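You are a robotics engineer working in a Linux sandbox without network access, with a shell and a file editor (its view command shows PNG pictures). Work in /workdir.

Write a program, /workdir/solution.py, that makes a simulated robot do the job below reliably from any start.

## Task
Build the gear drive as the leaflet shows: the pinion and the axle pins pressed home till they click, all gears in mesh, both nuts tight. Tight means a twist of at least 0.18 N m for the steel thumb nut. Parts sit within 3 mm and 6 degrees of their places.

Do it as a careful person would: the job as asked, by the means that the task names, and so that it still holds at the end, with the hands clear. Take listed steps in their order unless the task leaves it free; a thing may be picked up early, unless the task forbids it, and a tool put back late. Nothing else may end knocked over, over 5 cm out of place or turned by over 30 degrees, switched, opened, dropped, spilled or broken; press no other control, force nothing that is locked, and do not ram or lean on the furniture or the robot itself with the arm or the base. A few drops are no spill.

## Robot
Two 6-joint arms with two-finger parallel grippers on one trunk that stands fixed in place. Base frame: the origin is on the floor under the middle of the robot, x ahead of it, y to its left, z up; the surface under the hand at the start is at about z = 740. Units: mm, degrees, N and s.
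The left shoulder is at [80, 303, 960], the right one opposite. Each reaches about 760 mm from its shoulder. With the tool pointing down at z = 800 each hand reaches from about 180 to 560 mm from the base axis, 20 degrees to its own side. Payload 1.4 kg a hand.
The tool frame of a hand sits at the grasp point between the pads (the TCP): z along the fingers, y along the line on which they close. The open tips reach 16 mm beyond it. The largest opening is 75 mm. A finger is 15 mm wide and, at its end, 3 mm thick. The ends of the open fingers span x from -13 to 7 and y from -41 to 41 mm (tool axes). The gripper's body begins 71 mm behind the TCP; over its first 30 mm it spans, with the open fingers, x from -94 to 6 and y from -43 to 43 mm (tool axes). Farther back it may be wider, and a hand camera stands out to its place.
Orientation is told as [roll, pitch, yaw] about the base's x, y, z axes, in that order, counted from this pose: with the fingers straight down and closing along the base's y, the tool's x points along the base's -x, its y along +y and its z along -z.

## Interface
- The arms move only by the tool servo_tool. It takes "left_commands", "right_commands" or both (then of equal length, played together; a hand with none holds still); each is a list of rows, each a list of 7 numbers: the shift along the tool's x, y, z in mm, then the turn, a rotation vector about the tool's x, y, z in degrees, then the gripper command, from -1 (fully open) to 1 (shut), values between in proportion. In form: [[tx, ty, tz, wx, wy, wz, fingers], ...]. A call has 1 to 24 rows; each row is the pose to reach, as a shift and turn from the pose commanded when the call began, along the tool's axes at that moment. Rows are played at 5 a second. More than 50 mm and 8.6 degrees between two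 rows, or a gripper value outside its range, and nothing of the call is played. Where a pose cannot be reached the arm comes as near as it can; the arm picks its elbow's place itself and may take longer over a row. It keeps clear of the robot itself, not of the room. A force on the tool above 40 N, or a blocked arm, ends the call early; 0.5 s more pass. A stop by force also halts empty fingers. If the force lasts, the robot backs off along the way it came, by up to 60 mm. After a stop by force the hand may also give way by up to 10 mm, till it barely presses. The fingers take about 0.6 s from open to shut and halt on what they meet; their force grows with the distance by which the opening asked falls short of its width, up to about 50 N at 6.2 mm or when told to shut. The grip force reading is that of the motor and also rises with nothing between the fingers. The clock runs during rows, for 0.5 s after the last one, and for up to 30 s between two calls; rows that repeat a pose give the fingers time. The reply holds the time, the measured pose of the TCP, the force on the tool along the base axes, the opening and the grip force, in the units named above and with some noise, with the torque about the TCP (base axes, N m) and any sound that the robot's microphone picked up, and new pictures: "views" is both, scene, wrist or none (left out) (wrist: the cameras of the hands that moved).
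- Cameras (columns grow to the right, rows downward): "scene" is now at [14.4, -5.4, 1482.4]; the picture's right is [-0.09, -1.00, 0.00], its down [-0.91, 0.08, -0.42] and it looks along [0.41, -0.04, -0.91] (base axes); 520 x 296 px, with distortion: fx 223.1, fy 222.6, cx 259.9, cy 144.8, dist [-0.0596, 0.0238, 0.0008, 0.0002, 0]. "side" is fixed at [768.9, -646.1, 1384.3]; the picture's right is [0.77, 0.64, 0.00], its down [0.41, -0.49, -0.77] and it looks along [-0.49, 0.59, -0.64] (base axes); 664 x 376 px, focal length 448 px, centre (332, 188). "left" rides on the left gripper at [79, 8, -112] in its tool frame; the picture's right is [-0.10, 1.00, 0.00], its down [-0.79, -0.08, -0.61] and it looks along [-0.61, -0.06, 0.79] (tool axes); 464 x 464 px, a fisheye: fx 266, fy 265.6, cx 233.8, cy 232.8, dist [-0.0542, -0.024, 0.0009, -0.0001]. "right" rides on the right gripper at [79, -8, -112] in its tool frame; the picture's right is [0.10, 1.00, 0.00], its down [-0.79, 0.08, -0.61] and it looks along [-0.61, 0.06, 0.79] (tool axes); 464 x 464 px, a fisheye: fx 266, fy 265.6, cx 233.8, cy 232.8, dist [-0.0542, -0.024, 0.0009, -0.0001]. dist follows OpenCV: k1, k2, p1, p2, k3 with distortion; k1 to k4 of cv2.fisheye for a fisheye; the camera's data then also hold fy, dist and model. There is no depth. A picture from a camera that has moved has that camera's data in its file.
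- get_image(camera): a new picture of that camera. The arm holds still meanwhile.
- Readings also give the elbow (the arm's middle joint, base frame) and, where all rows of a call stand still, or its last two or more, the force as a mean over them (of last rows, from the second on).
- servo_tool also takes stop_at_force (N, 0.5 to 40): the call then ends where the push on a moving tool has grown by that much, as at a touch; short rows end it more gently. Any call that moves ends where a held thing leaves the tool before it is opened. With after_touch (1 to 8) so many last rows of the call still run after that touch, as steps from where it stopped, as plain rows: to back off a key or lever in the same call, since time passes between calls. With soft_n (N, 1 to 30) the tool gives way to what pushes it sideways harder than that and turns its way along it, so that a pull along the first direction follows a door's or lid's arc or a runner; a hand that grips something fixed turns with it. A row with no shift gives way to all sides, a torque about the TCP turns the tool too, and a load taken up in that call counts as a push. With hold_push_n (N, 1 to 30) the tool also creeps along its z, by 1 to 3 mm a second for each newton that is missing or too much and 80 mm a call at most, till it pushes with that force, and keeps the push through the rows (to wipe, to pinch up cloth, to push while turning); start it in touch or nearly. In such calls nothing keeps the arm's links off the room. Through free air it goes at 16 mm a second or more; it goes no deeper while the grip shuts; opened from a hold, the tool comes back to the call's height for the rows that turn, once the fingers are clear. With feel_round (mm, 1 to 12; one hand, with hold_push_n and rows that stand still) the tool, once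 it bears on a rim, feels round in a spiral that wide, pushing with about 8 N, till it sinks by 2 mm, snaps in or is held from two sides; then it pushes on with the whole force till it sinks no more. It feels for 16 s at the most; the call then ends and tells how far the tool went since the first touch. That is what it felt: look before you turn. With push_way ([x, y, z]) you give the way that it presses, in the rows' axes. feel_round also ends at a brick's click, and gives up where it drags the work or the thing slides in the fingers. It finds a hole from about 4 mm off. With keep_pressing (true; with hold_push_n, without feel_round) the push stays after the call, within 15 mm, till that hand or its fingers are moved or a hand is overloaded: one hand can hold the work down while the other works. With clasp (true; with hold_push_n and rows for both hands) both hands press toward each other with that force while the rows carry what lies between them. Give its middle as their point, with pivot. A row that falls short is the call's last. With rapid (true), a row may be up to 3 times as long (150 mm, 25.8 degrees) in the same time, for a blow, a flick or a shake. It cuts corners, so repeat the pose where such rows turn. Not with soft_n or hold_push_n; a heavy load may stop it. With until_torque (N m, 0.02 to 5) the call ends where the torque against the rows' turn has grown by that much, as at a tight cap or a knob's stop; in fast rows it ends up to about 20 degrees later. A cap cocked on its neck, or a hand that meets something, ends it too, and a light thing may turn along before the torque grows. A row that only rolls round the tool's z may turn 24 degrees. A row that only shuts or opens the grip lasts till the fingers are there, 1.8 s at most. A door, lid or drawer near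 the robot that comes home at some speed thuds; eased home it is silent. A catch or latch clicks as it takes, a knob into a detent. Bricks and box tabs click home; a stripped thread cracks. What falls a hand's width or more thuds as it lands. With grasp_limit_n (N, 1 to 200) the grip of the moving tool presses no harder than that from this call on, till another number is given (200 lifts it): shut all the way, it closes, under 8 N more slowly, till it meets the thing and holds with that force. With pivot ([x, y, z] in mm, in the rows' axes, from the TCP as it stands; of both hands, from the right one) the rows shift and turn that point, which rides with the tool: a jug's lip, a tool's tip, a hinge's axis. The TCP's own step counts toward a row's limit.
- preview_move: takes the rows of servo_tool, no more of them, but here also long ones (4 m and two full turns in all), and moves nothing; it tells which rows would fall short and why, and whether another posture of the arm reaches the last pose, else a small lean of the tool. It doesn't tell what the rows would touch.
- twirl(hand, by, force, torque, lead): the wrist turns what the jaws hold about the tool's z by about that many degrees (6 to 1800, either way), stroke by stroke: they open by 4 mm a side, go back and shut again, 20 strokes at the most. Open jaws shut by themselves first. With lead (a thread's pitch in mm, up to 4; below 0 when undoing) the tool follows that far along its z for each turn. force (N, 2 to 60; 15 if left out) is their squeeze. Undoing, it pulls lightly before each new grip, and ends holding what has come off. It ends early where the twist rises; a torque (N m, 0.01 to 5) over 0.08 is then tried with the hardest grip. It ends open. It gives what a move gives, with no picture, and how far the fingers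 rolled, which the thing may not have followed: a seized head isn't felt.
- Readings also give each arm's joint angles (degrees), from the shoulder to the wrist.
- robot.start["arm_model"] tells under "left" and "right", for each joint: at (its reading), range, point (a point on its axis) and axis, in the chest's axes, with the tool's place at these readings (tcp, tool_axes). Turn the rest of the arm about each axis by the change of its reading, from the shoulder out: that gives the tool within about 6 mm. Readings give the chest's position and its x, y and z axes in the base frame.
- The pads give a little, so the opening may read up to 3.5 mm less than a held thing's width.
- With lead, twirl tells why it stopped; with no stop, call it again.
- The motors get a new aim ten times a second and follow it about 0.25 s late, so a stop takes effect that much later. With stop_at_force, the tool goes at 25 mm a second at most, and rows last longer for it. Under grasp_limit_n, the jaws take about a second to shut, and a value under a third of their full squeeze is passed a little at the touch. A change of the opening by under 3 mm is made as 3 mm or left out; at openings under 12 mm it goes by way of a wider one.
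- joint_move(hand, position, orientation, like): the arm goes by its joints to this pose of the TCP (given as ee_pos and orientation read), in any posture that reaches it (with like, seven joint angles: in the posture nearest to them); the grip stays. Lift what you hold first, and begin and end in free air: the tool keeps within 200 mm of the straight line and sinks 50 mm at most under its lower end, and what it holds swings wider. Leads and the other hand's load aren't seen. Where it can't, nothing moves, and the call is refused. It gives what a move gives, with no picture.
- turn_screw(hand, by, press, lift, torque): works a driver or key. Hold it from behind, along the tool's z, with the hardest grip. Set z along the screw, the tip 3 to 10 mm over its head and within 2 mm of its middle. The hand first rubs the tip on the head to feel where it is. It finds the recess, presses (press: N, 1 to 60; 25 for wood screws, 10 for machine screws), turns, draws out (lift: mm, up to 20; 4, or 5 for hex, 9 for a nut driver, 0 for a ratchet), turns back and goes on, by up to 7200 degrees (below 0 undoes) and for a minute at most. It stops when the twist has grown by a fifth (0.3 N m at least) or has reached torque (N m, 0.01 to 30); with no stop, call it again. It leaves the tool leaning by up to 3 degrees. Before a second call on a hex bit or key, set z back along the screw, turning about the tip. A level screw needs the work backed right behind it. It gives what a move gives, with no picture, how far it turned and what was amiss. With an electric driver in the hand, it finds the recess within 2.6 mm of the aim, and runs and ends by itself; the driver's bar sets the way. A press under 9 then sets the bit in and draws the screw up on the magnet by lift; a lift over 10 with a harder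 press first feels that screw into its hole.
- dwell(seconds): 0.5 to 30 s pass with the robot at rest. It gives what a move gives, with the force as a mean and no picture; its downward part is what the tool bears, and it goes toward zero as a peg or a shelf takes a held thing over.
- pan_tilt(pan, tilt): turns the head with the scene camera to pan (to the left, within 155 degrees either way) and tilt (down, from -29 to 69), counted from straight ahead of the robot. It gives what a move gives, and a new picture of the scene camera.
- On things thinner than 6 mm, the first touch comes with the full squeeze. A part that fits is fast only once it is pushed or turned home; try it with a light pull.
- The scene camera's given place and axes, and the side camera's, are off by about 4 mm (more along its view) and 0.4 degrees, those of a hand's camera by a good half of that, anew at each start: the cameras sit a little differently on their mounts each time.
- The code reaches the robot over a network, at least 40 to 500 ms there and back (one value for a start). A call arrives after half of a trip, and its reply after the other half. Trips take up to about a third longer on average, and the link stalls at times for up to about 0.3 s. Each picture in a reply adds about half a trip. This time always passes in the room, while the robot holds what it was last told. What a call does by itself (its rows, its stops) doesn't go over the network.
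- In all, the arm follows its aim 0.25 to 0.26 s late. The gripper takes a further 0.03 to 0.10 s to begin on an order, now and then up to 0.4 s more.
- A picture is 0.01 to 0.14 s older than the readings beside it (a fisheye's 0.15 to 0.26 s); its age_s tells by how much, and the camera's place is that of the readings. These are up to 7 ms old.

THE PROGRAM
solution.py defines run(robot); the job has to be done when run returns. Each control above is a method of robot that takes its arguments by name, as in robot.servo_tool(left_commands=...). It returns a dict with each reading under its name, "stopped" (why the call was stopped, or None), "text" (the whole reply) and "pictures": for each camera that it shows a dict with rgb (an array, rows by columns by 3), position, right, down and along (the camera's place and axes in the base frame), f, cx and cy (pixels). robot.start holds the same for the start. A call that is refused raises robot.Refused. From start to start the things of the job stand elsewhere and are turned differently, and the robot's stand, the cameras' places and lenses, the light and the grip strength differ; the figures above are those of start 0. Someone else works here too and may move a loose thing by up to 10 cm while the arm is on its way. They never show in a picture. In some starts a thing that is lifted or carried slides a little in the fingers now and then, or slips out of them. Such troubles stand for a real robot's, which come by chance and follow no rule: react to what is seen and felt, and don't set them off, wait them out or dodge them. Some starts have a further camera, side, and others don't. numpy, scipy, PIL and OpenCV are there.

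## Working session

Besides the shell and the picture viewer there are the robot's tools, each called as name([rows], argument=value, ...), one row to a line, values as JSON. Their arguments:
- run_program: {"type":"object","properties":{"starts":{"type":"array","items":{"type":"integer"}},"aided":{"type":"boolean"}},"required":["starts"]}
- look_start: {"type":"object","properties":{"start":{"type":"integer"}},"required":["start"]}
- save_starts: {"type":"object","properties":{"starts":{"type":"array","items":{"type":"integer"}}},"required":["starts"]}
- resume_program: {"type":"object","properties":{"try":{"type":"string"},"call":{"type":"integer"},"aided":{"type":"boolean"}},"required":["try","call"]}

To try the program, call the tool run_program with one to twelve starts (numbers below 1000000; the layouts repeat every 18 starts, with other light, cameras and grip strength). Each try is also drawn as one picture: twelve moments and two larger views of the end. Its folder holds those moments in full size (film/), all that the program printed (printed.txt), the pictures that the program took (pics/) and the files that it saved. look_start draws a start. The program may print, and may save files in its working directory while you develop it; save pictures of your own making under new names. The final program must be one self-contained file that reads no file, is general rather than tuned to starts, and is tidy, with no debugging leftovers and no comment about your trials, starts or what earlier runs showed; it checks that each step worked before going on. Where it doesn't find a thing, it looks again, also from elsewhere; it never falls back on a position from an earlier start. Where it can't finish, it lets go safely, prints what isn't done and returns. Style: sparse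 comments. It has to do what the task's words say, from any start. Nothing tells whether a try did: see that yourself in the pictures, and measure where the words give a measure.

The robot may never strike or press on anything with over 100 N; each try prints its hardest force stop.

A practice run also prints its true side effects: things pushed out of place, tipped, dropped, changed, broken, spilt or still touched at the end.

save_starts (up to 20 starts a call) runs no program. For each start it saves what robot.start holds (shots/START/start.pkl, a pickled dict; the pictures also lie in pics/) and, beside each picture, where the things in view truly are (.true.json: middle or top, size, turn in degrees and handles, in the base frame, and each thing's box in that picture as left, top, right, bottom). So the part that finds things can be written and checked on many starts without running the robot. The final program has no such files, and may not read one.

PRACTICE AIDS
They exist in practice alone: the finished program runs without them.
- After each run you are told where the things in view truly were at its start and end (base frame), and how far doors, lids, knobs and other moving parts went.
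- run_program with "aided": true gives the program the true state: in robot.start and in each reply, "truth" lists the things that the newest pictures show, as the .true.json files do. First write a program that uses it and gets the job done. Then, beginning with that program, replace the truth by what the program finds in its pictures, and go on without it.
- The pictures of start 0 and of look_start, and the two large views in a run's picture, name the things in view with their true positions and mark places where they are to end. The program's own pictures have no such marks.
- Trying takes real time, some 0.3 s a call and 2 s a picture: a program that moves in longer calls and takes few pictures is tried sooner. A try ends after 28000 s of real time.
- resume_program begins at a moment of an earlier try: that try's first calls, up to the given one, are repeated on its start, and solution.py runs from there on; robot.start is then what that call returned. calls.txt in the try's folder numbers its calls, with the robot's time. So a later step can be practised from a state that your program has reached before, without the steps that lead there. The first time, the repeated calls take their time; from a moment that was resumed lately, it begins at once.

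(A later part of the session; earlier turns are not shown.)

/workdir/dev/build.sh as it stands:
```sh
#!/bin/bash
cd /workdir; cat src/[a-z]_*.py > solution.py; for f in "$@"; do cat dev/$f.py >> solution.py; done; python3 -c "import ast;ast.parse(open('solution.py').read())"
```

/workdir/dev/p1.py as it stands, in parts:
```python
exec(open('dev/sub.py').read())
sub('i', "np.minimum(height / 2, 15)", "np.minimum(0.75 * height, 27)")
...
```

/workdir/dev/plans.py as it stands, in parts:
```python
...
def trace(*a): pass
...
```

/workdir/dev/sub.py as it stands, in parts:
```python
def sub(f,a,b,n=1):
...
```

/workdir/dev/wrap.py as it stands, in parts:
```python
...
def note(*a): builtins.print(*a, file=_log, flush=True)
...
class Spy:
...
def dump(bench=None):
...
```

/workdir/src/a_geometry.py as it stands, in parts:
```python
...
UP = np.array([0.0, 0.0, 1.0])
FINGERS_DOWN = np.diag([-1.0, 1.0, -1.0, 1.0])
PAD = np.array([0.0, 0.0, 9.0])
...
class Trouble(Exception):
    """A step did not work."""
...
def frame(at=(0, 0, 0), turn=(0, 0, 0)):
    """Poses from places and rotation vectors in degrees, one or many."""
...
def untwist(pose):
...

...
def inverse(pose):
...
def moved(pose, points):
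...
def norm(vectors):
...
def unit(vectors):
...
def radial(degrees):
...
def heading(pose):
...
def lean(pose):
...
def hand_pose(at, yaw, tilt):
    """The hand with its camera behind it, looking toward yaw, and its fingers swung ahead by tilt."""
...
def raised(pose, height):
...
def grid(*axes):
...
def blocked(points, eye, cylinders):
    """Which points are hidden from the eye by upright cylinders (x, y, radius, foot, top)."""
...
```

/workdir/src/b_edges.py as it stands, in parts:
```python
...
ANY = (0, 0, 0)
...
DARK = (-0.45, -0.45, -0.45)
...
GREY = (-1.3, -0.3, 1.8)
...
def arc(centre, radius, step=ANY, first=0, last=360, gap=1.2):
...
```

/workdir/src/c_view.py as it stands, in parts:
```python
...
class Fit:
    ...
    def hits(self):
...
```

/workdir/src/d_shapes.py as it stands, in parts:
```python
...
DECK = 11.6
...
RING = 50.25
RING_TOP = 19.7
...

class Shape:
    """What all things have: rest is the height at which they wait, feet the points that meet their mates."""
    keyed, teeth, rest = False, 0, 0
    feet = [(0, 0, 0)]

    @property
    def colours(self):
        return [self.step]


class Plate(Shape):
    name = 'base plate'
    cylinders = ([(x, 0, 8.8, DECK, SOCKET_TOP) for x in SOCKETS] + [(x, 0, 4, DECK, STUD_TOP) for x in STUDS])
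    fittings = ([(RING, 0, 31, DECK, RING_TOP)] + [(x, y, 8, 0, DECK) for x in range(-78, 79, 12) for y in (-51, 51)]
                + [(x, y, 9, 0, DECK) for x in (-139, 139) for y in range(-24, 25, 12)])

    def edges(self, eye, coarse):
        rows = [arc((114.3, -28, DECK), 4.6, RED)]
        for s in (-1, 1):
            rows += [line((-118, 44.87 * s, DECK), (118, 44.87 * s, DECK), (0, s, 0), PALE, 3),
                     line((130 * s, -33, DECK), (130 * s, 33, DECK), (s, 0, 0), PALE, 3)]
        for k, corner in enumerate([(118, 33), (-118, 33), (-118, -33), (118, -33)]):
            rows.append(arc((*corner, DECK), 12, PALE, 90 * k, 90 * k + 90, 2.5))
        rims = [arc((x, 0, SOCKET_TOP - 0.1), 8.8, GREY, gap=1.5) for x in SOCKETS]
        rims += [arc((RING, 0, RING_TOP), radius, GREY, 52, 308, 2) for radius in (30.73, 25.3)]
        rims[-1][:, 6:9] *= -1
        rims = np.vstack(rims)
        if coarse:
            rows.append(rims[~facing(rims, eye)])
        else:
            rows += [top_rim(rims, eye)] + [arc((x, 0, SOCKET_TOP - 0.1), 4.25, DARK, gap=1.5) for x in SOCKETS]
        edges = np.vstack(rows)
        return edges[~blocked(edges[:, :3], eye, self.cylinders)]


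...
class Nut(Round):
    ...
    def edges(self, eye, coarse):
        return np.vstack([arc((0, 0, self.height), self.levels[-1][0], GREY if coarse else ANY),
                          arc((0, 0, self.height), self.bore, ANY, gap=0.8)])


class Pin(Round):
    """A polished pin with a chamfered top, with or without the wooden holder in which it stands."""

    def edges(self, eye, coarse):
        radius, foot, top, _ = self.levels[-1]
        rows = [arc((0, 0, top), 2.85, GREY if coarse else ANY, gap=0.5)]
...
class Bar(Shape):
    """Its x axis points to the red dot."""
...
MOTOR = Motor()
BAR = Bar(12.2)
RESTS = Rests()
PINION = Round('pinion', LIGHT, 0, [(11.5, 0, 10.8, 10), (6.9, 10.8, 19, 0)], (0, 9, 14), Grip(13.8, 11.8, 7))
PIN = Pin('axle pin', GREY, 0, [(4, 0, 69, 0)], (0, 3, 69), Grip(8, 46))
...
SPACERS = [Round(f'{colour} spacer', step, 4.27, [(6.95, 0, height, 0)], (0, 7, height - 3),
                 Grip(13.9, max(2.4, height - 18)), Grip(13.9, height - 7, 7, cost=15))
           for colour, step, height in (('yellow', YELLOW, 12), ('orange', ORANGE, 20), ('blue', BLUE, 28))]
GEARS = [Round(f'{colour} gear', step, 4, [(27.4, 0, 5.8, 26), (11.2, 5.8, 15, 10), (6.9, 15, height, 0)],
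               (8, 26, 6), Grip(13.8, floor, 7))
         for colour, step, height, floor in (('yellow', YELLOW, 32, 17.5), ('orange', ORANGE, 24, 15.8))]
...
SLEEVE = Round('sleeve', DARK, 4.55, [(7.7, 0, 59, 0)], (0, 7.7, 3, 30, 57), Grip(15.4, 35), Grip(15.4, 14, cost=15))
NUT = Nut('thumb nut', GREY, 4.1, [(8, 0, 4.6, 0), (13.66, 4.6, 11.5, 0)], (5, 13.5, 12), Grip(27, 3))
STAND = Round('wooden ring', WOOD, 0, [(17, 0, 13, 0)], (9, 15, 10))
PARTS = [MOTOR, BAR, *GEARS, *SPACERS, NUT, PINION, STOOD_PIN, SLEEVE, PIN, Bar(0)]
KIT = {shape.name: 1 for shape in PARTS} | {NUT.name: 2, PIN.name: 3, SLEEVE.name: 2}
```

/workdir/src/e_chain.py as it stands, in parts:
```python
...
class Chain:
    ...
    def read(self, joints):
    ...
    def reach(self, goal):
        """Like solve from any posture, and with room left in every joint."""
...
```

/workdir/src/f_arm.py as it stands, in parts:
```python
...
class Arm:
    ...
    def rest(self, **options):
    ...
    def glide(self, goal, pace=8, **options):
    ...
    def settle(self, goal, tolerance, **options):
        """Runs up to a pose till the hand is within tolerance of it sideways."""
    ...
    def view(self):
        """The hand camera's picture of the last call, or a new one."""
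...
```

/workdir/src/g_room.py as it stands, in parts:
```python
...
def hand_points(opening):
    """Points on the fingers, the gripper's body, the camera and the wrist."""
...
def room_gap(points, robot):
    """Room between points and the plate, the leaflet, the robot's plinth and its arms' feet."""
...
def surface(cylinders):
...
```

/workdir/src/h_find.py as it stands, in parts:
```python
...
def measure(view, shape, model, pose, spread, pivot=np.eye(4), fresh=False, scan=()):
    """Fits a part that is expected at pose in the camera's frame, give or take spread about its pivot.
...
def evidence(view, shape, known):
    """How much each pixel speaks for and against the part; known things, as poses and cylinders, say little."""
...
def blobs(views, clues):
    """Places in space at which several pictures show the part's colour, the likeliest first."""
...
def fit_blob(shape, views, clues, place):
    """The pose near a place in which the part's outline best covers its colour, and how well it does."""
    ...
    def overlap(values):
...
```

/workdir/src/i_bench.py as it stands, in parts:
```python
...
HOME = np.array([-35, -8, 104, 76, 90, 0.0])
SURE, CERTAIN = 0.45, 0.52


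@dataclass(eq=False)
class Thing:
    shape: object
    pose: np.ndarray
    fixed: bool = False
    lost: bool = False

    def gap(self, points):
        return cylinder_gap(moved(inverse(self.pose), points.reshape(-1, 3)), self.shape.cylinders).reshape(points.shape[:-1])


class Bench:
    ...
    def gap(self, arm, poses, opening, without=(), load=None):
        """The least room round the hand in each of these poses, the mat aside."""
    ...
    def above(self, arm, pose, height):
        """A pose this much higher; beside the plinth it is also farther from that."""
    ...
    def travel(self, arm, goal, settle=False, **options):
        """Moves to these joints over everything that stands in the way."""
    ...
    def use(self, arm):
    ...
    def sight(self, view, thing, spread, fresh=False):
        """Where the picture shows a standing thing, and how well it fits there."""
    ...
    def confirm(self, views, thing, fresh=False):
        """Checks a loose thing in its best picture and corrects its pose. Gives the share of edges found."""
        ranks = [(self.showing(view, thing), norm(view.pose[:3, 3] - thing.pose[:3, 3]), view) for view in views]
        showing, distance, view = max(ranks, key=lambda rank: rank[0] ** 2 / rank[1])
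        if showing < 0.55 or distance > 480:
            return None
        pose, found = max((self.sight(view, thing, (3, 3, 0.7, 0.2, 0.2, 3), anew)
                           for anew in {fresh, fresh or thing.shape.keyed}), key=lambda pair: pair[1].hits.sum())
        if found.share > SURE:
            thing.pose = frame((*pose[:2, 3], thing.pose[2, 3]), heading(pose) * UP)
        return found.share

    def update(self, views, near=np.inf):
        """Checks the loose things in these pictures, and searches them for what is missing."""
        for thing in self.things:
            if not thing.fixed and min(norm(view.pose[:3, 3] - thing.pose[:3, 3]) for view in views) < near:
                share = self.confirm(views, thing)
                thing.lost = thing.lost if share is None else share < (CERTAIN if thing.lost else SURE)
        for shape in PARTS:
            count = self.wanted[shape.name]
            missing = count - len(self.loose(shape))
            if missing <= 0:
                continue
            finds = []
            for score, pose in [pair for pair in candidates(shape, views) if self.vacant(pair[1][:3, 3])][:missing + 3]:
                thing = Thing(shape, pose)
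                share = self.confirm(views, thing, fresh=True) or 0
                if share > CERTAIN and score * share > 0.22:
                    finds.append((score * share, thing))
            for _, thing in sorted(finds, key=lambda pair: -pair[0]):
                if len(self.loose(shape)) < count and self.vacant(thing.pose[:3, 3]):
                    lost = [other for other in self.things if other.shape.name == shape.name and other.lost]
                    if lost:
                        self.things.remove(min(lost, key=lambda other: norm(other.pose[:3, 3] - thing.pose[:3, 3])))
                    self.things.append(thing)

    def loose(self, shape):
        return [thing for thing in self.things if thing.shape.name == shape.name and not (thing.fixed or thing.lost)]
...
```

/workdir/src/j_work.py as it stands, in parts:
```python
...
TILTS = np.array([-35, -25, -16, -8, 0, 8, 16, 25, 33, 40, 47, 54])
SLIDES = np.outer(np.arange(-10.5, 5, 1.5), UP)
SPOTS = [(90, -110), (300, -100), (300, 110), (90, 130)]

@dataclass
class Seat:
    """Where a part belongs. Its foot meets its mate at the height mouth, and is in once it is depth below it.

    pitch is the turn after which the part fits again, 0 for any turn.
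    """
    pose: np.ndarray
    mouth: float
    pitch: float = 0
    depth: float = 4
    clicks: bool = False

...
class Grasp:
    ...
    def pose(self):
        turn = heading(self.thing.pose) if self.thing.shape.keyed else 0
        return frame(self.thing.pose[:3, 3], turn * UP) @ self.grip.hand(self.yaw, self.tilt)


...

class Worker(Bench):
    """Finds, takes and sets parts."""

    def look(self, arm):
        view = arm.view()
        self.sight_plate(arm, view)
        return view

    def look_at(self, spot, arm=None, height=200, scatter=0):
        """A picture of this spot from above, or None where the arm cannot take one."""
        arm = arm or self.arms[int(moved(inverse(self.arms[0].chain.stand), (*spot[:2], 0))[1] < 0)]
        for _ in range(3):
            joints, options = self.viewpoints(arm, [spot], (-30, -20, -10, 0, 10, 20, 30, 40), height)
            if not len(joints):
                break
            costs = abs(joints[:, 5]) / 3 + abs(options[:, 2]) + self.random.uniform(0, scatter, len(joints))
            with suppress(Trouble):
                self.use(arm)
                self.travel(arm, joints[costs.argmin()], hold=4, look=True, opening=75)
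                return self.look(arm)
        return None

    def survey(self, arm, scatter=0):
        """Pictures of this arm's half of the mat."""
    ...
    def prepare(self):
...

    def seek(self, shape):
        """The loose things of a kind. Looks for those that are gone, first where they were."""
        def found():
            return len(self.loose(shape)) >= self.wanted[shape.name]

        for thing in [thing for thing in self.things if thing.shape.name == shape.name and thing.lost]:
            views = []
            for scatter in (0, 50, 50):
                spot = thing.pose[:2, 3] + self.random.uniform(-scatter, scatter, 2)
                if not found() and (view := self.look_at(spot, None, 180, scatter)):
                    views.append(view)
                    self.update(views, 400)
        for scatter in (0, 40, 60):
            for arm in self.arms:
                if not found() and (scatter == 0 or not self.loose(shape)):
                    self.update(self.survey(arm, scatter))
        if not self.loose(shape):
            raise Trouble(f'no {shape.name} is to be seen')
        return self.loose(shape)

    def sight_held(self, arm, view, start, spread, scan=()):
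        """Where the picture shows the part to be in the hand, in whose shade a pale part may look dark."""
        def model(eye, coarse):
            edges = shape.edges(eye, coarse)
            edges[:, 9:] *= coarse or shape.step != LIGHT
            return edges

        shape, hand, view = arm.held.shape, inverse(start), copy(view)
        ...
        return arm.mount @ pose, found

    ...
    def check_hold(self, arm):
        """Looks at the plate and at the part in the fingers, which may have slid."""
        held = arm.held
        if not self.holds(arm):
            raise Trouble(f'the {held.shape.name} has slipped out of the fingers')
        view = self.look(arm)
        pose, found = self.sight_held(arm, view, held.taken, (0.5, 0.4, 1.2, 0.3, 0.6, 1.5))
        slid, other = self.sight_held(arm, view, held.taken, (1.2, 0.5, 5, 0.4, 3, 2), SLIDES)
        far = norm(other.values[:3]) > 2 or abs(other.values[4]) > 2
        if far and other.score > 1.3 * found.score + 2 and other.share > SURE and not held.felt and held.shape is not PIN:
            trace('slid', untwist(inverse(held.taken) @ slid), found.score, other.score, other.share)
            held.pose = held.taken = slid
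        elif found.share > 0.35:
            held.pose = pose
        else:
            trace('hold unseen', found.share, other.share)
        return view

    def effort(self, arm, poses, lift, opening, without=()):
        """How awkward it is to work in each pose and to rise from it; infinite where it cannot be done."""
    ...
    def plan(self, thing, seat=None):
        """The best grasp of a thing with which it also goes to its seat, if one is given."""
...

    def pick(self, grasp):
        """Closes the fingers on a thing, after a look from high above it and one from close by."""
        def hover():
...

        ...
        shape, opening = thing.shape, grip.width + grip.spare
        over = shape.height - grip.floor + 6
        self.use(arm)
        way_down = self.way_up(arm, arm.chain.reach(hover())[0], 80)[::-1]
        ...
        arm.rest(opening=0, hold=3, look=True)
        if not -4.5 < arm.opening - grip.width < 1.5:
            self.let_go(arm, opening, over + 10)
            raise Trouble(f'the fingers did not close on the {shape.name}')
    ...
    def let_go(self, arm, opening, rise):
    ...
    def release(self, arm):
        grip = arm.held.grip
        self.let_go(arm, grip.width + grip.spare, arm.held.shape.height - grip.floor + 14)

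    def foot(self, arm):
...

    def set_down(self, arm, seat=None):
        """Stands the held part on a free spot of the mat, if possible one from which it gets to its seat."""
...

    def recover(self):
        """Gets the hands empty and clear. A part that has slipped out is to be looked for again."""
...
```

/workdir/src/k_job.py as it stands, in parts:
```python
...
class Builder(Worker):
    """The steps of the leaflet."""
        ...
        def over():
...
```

View /workdir/v/a.png

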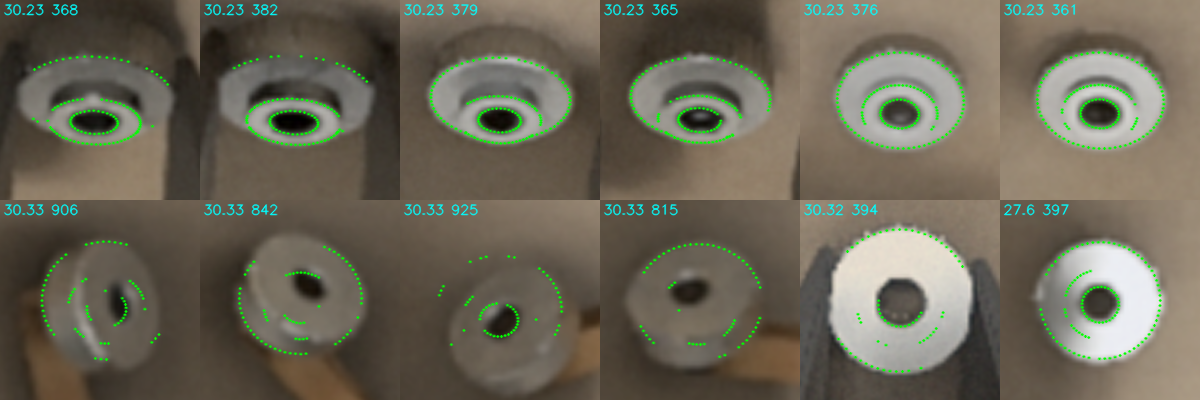

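```bash
cd /workdir; cp -r src src_031; cat dev/sub.py; cat > /tmp/e.py <<'EOF'
exec(open('dev/sub.py').read())
sub('d', '''    fittings = ([(RING, 0, 31, DECK, RING_TOP)] + [(x, y, 8, 0, DECK) for x in range(-78, 79, 12) for y in (-51, 51)]
                + [(x, y, 9, 0, DECK) for x in (-139, 139) for y in range(-24, 25, 12)])''',
'''    fittings = ([(RING + x, y, 3, DECK, RING_TOP) for x, y, _ in 28 * radial(np.arange(52, 309, 12))]
                + [(x, y, 8, 0, DECK) for x in range(-78, 79, 12) for y in (-51, 51)]
                + [(x, y, 9, 0, DECK) for x in (-139, 139) for y in range(-24, 25, 12)])''')
sub('d', '''        return [self.step]
''', '''        return [GREY if self.step == DARK else self.step]
''')
sub('d', '''                          arc((0, 0, self.height), self.bore, ANY, gap=0.8)])
''', '''                          arc((0, 0, self.height), self.bore, ANY, gap=0.8)])

    def upturned_edges(self, eye, coarse):
        (hub, _, waist, _), (radius, _, top, _) = self.levels
        rows = [arc((0, 0, top - waist), radius, GREY if coarse else ANY), arc((0, 0, top), self.bore, ANY, gap=0.8)]
        edges = np.vstack(rows if coarse else rows + [arc((0, 0, top), hub, ANY, gap=0.8)])
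        return edges[~blocked(edges[:, :3], eye, [(0, 0, hub, top - waist, top)])]
''')
sub('d', '''class Shape:
''', '''@dataclass
class Pinch(Grip):
    """A hold on a part that lies anyhow, with the pads' middle at this place of the part's frame."""
    middle: np.ndarray = None

    def hand(self, yaw, tilt):
        return hand_pose(self.middle, yaw, tilt) @ frame(-PAD)


class Shape:
''')
sub('i', '''class Thing:
    shape: object
    pose: np.ndarray
    fixed: bool = False
    lost: bool = False
''', '''class Thing:
    """A thing is fixed if it is not to be fetched, lost if it is not at its pose, astray if it has fallen over."""
    shape: Shape
    pose: np.ndarray
    fixed: bool = False
    lost: bool = False
    astray: bool = False
''')
sub('i', '''        pose, found = max((self.sight(view, thing, (3, 3, 0.7, 0.2, 0.2, 3), anew)
                           for anew in {fresh, fresh or thing.shape.keyed}), key=lambda pair: pair[1].hits.sum())
''', '''        pose, found = max((self.sight(view, thing, ON_MAT, anew) for anew in {fresh, fresh or thing.shape.keyed}),
                          key=lambda pair: pair[1].hits.sum())
        if thing.shape is NUT and distance < 260:
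            seen, upturned = measure(view, NUT, NUT.upturned_edges, inverse(view.pose) @ thing.pose, ON_MAT)
            if upturned.share > max(found.share, 0.65):
                thing.pose, thing.astray = frame((*(view.pose @ seen)[:2, 3], NUT.height), (0, 180, 0)), True
                return upturned.share
''')
sub('i', '''SURE, CERTAIN = 0.45, 0.52
''', '''SURE, CERTAIN = 0.45, 0.52
ON_MAT = (3, 3, 0.7, 0.2, 0.2, 3)
''')
sub('i', '''            if not thing.fixed and min(norm(view.pose[:3, 3] - thing.pose[:3, 3]) for view in views) < near:
''', '''            distance = min(norm(view.pose[:3, 3] - thing.pose[:3, 3]) for view in views)
            if distance < near and not (thing.fixed or thing.astray):
''')
sub('i', '''                    lost = [other for other in self.things if other.shape.name == shape.name and other.lost]
                    if lost:
                        self.things.remove(min(lost, key=lambda other: norm(other.pose[:3, 3] - thing.pose[:3, 3])))
                    self.things.append(thing)

''', '''                    self.register(thing)

    def register(self, thing):
        """Takes in a find, in place of the nearest lost thing of its kind."""
        if lost := self.lost(thing.shape):
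            self.things.remove(min(lost, key=lambda other: norm(other.pose[:3, 3] - thing.pose[:3, 3])))
        self.things.append(thing)

    def lost(self, shape):
        return [thing for thing in self.things if thing.shape.name == shape.name and thing.lost]

''')
sub('i', '''        for thing in self.things:
            distance''', '''        for thing in self.things if views else ():
            distance''') if False else None
sub('j', '''        turn = heading(self.thing.pose) if self.thing.shape.keyed else 0
        return frame(self.thing.pose[:3, 3], turn * UP) @ self.grip.hand(self.yaw, self.tilt)
''', '''        thing = self.thing
        start = thing.pose if thing.shape.keyed or thing.astray else frame(thing.pose[:3, 3])
        return start @ self.grip.hand(self.yaw, self.tilt)
''')
sub('j', '''class Worker(Bench):
''', '''def overlap(hand, shape, pose):
    """How far the fingertips reach below the top of a part."""
    return moved(pose, surface(shape.cylinders))[:, 2].max() - moved(hand, [(-7, 0, 16), (7, 0, 16)])[:, 2].min()


class Worker(Bench):
''')
sub('j', '''    def look_at(self, spot, arm=None, height=200, scatter=0):
        """A picture of this spot from above, or None where the arm cannot take one."""
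''', '''    def look_at(self, spot, arm=None, height=200, scatter=0, unlike=()):
        """A picture of this spot from above, far from those in unlike; None where the arm cannot take one."""
''')
sub('j', '''            with suppress(Trouble):
                self.use(arm)
                self.travel(arm, joints[costs.argmin()], hold=4''', '''            if unlike:
                eyes = moved(arm.chain.pose(joints), arm.mount[None, :3, 3])
                costs -= norm(eyes - [view.pose[:3, 3] for view in unlike]).min(1)
            with suppress(Trouble):
                self.use(arm)
                self.travel(arm, joints[costs.argmin()], hold=4''')
s=open('src/j_work.py').read()
a=s.index('    def seek(self, shape):'); b=s.index('    def sight_held(')
s=s[:a]+'''    def all_found(self, shape):
        return len(self.loose(shape)) >= self.wanted[shape.name]

    def hunt(self, shape, views):
        """Searches for a part that has fallen over or onto something: by its colour, then by its outline from near."""
        def clues(views):
            known = [(thing.pose, thing.shape.cylinders) for thing in [self.plate] + self.things if not thing.lost]
            return [evidence(view, shape, known + [(np.eye(4), Plate.fittings)]) for view in views]

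        far = clues(views)
        guesses = [fit_blob(shape, views, far, place) for place in blobs(views, far)[:6]]
        for score, pose in sorted(guesses, key=lambda pair: -pair[0])[:3]:
            trace('blob', score, pose is not None and pose[:3, 3])
            if score < 0.15:
                return
            place, near = moved(pose, surface(shape.cylinders)).mean(0), []
            for _ in range(4):
                if view := self.look_at(place, None, 110 + place[2], 20, near):
                    near.append(view)
            score, pose = fit_blob(shape, near, clues(near), place)
            trace('stray', score, pose is not None and (pose[:3, 3], pose[:3, 2]))
            if score > (0.3 if shape is PIN else 0.45):
                self.register(Thing(shape, pose, astray=True))
                return

    def seek(self, shape):
        """The loose things of a kind. Looks for those that are gone, first where they were."""
        views = []
        for thing in self.lost(shape):
            for scatter in (0, 50, 50):
                spot = thing.pose[:2, 3] + self.random.uniform(-scatter, scatter, 2)
                if not self.all_found(shape) and (view := self.look_at(spot, None, 180, scatter)):
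                    views.append(view)
                    self.update(views[-3:], 400)
        for scatter in (0, 40, 60):
            for arm in self.arms:
                if not self.all_found(shape) and (seen := self.survey(arm, scatter)):
                    views += seen
                    self.update(seen)
            if views and not self.all_found(shape):
                self.hunt(shape, views[-14:])
            if self.loose(shape):
                return self.loose(shape)
        raise Trouble(f'no {shape.name} is to be seen')

'''+s[b:]
open('src/j_work.py','w').write(s)
sub('j', '''        pose, found = self.sight_held(arm, view, held.taken, (0.5, 0.4, 1.2, 0.3, 0.6, 1.5))
        slid, other = self.sight_held(arm, view, held.taken, (1.2, 0.5, 5, 0.4, 3, 2), SLIDES)
        far = norm(other.values[:3]) > 2 or abs(other.values[4]) > 2
        if far and other.score > 1.3 * found.score + 2 and other.share > SURE and not held.felt and held.shape is not PIN:
            trace('slid', untwist(inverse(held.taken) @ slid), found.score, other.score, other.share)
            held.pose = held.taken = slid
        elif found.share > 0.35:
            held.pose = pose
        else:
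            trace('hold unseen', found.share, other.share)
        return view
''', '''        pose, found = self.sight_held(arm, view, held.taken, (0.5, 0.4, 1.2, 0.3, 0.6, 1.5))
        if found.share > 0.35:
            held.pose = pose
        if not (held.felt or held.shape is PIN):
            slid, other = self.sight_held(arm, view, held.taken, (1.2, 0.5, 5, 0.4, 3, 2), SLIDES)
            far = norm(other.values[:3]) > 2 or abs(other.values[4]) > 2
            if far and other.score > 1.3 * found.score + 2 and other.share > SURE:
                trace('slid', untwist(inverse(held.taken) @ slid), found.score, other.score, other.share)
                held.pose = held.taken = slid
''')
sub('j', '''    def pick(self, grasp):
''', '''    def plan_rescue(self, thing):
        """The best grasp round the widest part of a thing that is astray, with which it can be righted the most."""
        _, y, radius, foot, top = np.transpose(thing.shape.cylinders)
        width, level = 2 * max(abs(y) + radius), np.maximum((foot + top) / 2 + 2, top - 6)[radius.argmax()]
        yaws, tilts = grid(thing.shape.grips[0].yaws, np.arange(-180, 180, 4)).T
        slants = (thing.pose @ hand_pose((0, 0, 0), yaws, tilts))[:, 2]
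        level_jaws = (abs(slants[:, 1]) < 0.4) & (slants[:, 2] < -0.55)
        yaws, tilts, slants = yaws[level_jaws], tilts[level_jaws], slants[level_jaws]
        left = abs(tilts - np.clip(tilts, *SET_TILTS))
        best = Grasp(np.inf)
        for arm in self.arms:
            for lift in (0, 3, 6):
                grip = Pinch(width, 0, min(16, 75 - width), middle=level * UP + lift * thing.pose[2, :3])
                costs = self.effort(arm, thing.pose @ grip.hand(yaws, tilts), 25, width + grip.spare, [thing])
                costs += 4 * left + 3 * lift + 150 * abs(slants[:, 1]) + 30 * abs(slants[:, 0])
                if costs.min(initial=np.inf) < best.cost:
                    best = Grasp(costs.min(), arm, thing, grip, yaws[costs.argmin()], tilts[costs.argmin()])
        return best

    def pick(self, grasp):
''')
sub('j', '''        over = shape.height - grip.floor + 6
''', '''        over = overlap(grasp.pose, shape, thing.pose) + 6
''')
sub('j', '''        if not -4.5 < arm.opening - grip.width < 1.5:
''', '''        if not -4.5 - 3 * thing.astray < arm.opening - grip.width < 1.5 + 3 * thing.astray:
''')
sub('j', '''        if found.share > 0.35:
            arm.held.pose = arm.held.taken = pose
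''', '''        if found.share > 0.35 and not thing.astray:
            arm.held.pose = arm.held.taken = pose
''')
sub('j', '''        grip = arm.held.grip
        self.let_go(arm, grip.width + grip.spare, arm.held.shape.height - grip.floor + 14)
''', '''        held = arm.held
        self.let_go(arm, held.grip.width + held.grip.spare, overlap(arm.pose, held.shape, self.foot(arm)) + 14)
''')
s=open('src/j_work.py').read()
a=s.index('    def set_down(self'); b=s.index('    def recover(')
s=s[:a]+'''    def free_poses(self, arm, stance, centre):
        """Poses on the mat near centre in which the held part can be put down, with what each costs."""
        held = arm.held
        radius = max(np.hypot(x, y) + r for x, y, r, _, _ in held.shape.cylinders)
        spots = grid(np.arange(-350, 351, 35), np.arange(-165, 166, 33), [4])
        room = np.minimum.reduce([room_gap(spots + height * UP, arm.chain.base) for height in (0, 45)]
                                 + [thing.gap(spots) for thing in self.things])
        spots = spots[room > min(radius, 45) + 18 + lean(stance) / 5] * (1, 1, 0)
        spots = spots[np.argsort(norm(spots - centre))[:40]]
        poses = frame(spots[:, None], np.outer(np.arange(0, 360, 30), UP)) @ stance
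        hands = poses.reshape(-1, 4, 4) @ inverse(held.pose)
        costs = self.effort(arm, raised(hands, 4), 16, held.grip.width + 16)
        good = costs < np.inf
        costs[good] += np.where(self.gap(arm, hands[good], 0, load=held) > 8, 0, np.inf)
        costs = costs.reshape(poses.shape[:2]) + norm(spots - centre)[:, None] / 12
        if not held.shape.keyed:
            costs[costs > costs.min(1, keepdims=True)] = np.inf
        return sorted(zip(costs[costs < np.inf], poses[costs < np.inf]), key=lambda pair: pair[0])

    def stances(self, arm):
        """Poses of the held part over a spot of the mat: as upright as the hand allows, then less so."""
        held = arm.held
        tilt = np.degrees(np.arctan2(-held.pose[0, 2], -held.pose[2, 2]))
        tips = [tilt - np.clip(tilt, *np.multiply(SET_TILTS, share)) for share in (1, 0.8, 0.5)]
        for tip in tips if isinstance(held.grip, Pinch) else [0] + tips:
            stance = frame(turn=tip * held.pose[1, :3])
            hand = moved(stance @ inverse(held.pose), hand_points(round(held.grip.width + 16)))
            yield raised(stance, -min(moved(stance, surface(held.shape.cylinders))[:, 2].min(), hand[:, 2].min() - 1))

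    def set_down(self, arm, seat=None):
        """Stands the held part on a free spot of the mat, if possible one from which it gets to its seat.

        A part that the hand cannot turn upright is tipped the rest of the way over its edge, in a loose grip.
        """
        held = arm.held
        shape = LYING_BAR if held.shape is BAR else held.shape
        centre = np.r_[(self.foot(arm) if seat is None else seat.pose)[0, 3], -60, 0]
        choices = next(filter(None, (self.free_poses(arm, stance, centre) for stance in self.stances(arm))), None)
        if not choices:
            raise Trouble(f'there is no room to put the {shape.name} down')
        pose, tip = choices[0][1], lean(choices[0][1])
        if seat is not None and not isinstance(held.grip, Pinch):
            pose = min(choices[:14], key=lambda pair: pair[0] + min(self.plan(Thing(shape, pair[1]), seat).cost, 500))[1]
        self.travel(arm, arm.chain.reach(raised(pose @ inverse(held.pose), 16))[0], settle=True, look=True)
        if not isinstance(held.grip, Pinch):
            self.check_hold(arm)
        goal = pose @ inverse(held.pose)
        trace('set down', tip, pose[:3, 3], lean(goal @ FINGERS_DOWN))
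        arm.settle(raised(goal, 6), 2)
        arm.glide(raised(goal, -3), 1.5)
        if tip > 30:
            arm.rest(opening=0, grasp_limit_n=4)
            arm.glide(frame(-0.8 * moved(goal, PAD)[2] * unit(pose[:3, 2] * (1, 1, 0)) - 4 * UP) @ goal, 1.5)
        thing = Thing(shape, frame((*self.foot(arm)[:2, 3], 0), heading(self.foot(arm)) * UP), lost=tip > 5)
        held.grip = replace(held.grip, spare=16)
        self.release(arm)
        self.things.append(thing)
        self.wanted[shape.name] += 1
        self.update([self.look(arm)], 200)

    def fetch(self, shape, seat):
        """Takes a part so that it can go to its seat, by way of another spot if need be; gives the arm."""
        dearest = np.inf if shape is PIN else 110
        for _ in range(6):
            things = self.seek(shape)
            if strays := [thing for thing in things if thing.astray]:
                things, grasp, direct = strays, self.plan_rescue(strays[0]), False
            else:
                grasp = min((self.plan(thing, seat) for thing in things), key=lambda grasp: grasp.cost)
                direct, dearest = grasp.cost < dearest, np.inf
                if not direct:
                    grasp = min((self.plan(thing) for thing in things), key=lambda grasp: grasp.cost)
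            trace('plan', direct, grasp.cost, grasp.arm and grasp.arm.side, grasp.yaw, grasp.tilt)
            if grasp.cost == np.inf:
                for thing in things:
                    thing.lost = True
                break
            self.pick(grasp)
            grasp.arm.glide(self.above(grasp.arm, grasp.arm.pose, 22), 4)
            if direct:
                return grasp.arm
            self.set_down(grasp.arm, seat)
        raise Trouble(f'there is no way to take the {shape.name} to its place')

'''+s[b:]
open('src/j_work.py','w').write(s)
sub('j', '''SLIDES =''', '''SET_TILTS = (-34, 49)
SLIDES =''')
sub('d', '''BAR = Bar(12.2)
''', '''BAR, LYING_BAR = Bar(12.2), Bar(0)
''')
sub('d', "PIN, Bar(0)]", "PIN, LYING_BAR]")
EOF
python3 /tmp/e.py && dev/build.sh wrap x6 && OMP_NUM_THREADS=1 python3 dev/t23.py 2>&1 | cut -c1-140
```

```text
def sub(f,a,b,n=1):
    import glob
    f=glob.glob(f'/workdir/src/{f}_*.py')[0] if len(f)==1 else f
    s=open(f).read(); assert a in s,(f,a); assert n==0 or s.count(a)==n,(s.count(a),a); open(f,'w').write(s.replace(a,b))
0 10 sleeve n6 0.57* 0.26 0.24 0.24 0.19 0.24 err [2.37 5.4  0.47] lean 92 low 0.0 6s
1 10 pin n6 0.38* 0.12 0.13 0.22 0.13 0.53 err [-1.13  0.74  1.86] lean 105 low 0.0 6s
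2 10 pin n6 0.12 0.40 0.13 0.22 0.13 0.53 6s
3 10 yellow spacer n4 0.23 0.68* 0.00 0.25 err [-0.59 -0.81  0.84] lean 8 low 11.9 4s
4 10 pinion n6 0.35 0.64* 0.32 0.32 0.63 0.30 err [ 1.06  1.33 -2.87] lean 112 low 8.0 5s
5 11 blue spacer n3 0.79* 0.00 0.00 err [ 1.48 -2.7   6.58] lean 98 low 3.7 2s
6 11 pin n6 0.35 0.20 0.18 0.14 0.10 0.12 7s
7 11 pin n6 0.35* 0.20 0.18 0.14 0.10 0.12 err [ 1.51 -1.38  3.98] lean 81 low 2.5 7s
8 11 yellow spacer n5 0.80* 0.50 0.00 0.00 0.22 err [-0.14  0.54  1.24] lean 87 low 0.0 3s
9 13 sleeve n6 0.62* 0.35 0.27 0.29 0.29 0.31 err [ 0.23 -2.98  5.92] lean 103 low 0.0 6s
10 13 sleeve n6 0.35 0.22 0.29 0.26 0.29 0.33* err [-1.35  6.15 24.06] lean 26 low 36.2 6s
11 13 pin n6 0.20 0.13 0.11 0.21 0.12 0.11 7s
12 13 yellow gear n5 0.66* 0.15 0.00 0.00 0.00 err [ 0.51 -0.54 -1.58] lean 2 low 18.5 3s
13 13 nut n6 0.54 0.73* 0.37 0.35 0.51 0.38 err [ 0.15 -0.6  -1.39] lean 24 low 8.1 5s
14 14 sleeve n6 0.41 0.30 0.25 0.23 0.26 0.33 6s
15 14 sleeve n6 0.59* 0.41 0.30 0.25 0.23 0.26 err [-0.57 -1.26  3.27] lean 97 low 0.2 7s
16 14 pin n6 0.18 0.53 0.12 0.11 0.23 0.38 7s
17 14 pin n6 0.24 0.53 0.12 0.37* 0.11 0.23 err [ 0.71 -0.97  1.78] lean 93 low 0.0 7s
18 14 nut n6 0.48 0.55 0.58* 0.33 0.37 0.46 err [ 0.24 -1.88  2.72] lean 77 low 14.2 6s
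19 15 pin n6 0.22 0.13 0.00 0.20 0.17 0.12 7s
```

```bash
cd /workdir; cat > dev/x11.py <<'EOF'


def spoil(b, shape, tip):
    global TILTS
    keep, TILTS = TILTS, np.array([40, 47])
    grasp = min((b.plan(t) for t in b.loose(shape)), key=lambda g: g.cost); TILTS = keep
    if grasp.arm is None: raise Trouble('no grasp')
    b.pick(grasp); arm = grasp.arm; arm.glide(b.above(arm, arm.pose, 22), 4); held = arm.held
    stance = frame(turn=tip * held.pose[1, :3]); hand = moved(stance @ inverse(held.pose), hand_points(round(held.grip.width + 16)))
    stance = raised(stance, -min(moved(stance, surface(held.shape.cylinders))[:, 2].min(), hand[:, 2].min() - 1))
    choices = b.free_poses(arm, stance, np.array([150 if arm.side == 'right' else -150, -60, 0]))
    if not choices: raise Trouble('no spot')
    pose = choices[0][1]; b.travel(arm, arm.chain.reach(raised(pose @ inverse(held.pose), 8))[0], settle=True)
    note('SPOILT', shape.name, tip, pose[:3, 3], b.robot.n)
    b.release(arm); b.things.append(Thing(shape, frame((*pose[:2, 3], 0)), lost=True)); b.wanted[shape.name] += 1


def run(robot):
    robot = Spy(robot); b = Builder(robot); rng = np.random.default_rng(int(abs(robot.start['left_ee_pos'][0]) * 10))
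    try:
        b.prepare()
        jobs = [(GEARS[2], 125), (GEARS[0], 115), (PINION, 110), (SPACERS[0], 90), (SPACERS[2], 90), (GEARS[1], 125), (SLEEVE, 85), (SPACERS[1], 90)]
        for shape, tip in [(NUT, 105)] + [jobs[i] for i in rng.permutation(len(jobs))[:3]]:
            try: spoil(b, shape, tip)
            except Trouble as e: note('NOT SPOILT', shape.name, e); b.recover(); continue
            for attempt in range(6):
                try:
                    strays = [t for t in b.seek(shape) if t.astray]
                    if not strays: note('UPRIGHT', shape.name, b.all_found(shape), robot.n); break
                    g = b.plan_rescue(strays[0]); trace('rescue', g.cost, g.arm and g.arm.side, g.yaw, g.tilt, g.grip and g.grip.middle)
                    if g.arm is None: break
                    b.pick(g); g.arm.glide(b.above(g.arm, g.arm.pose, 22), 4); b.set_down(g.arm)
                except Trouble as e: note('TROUBLE', e); b.recover()
        b.recover()
    finally: dump(b)
EOF
dev/build.sh wrap x11
```

```text
(no output)
```

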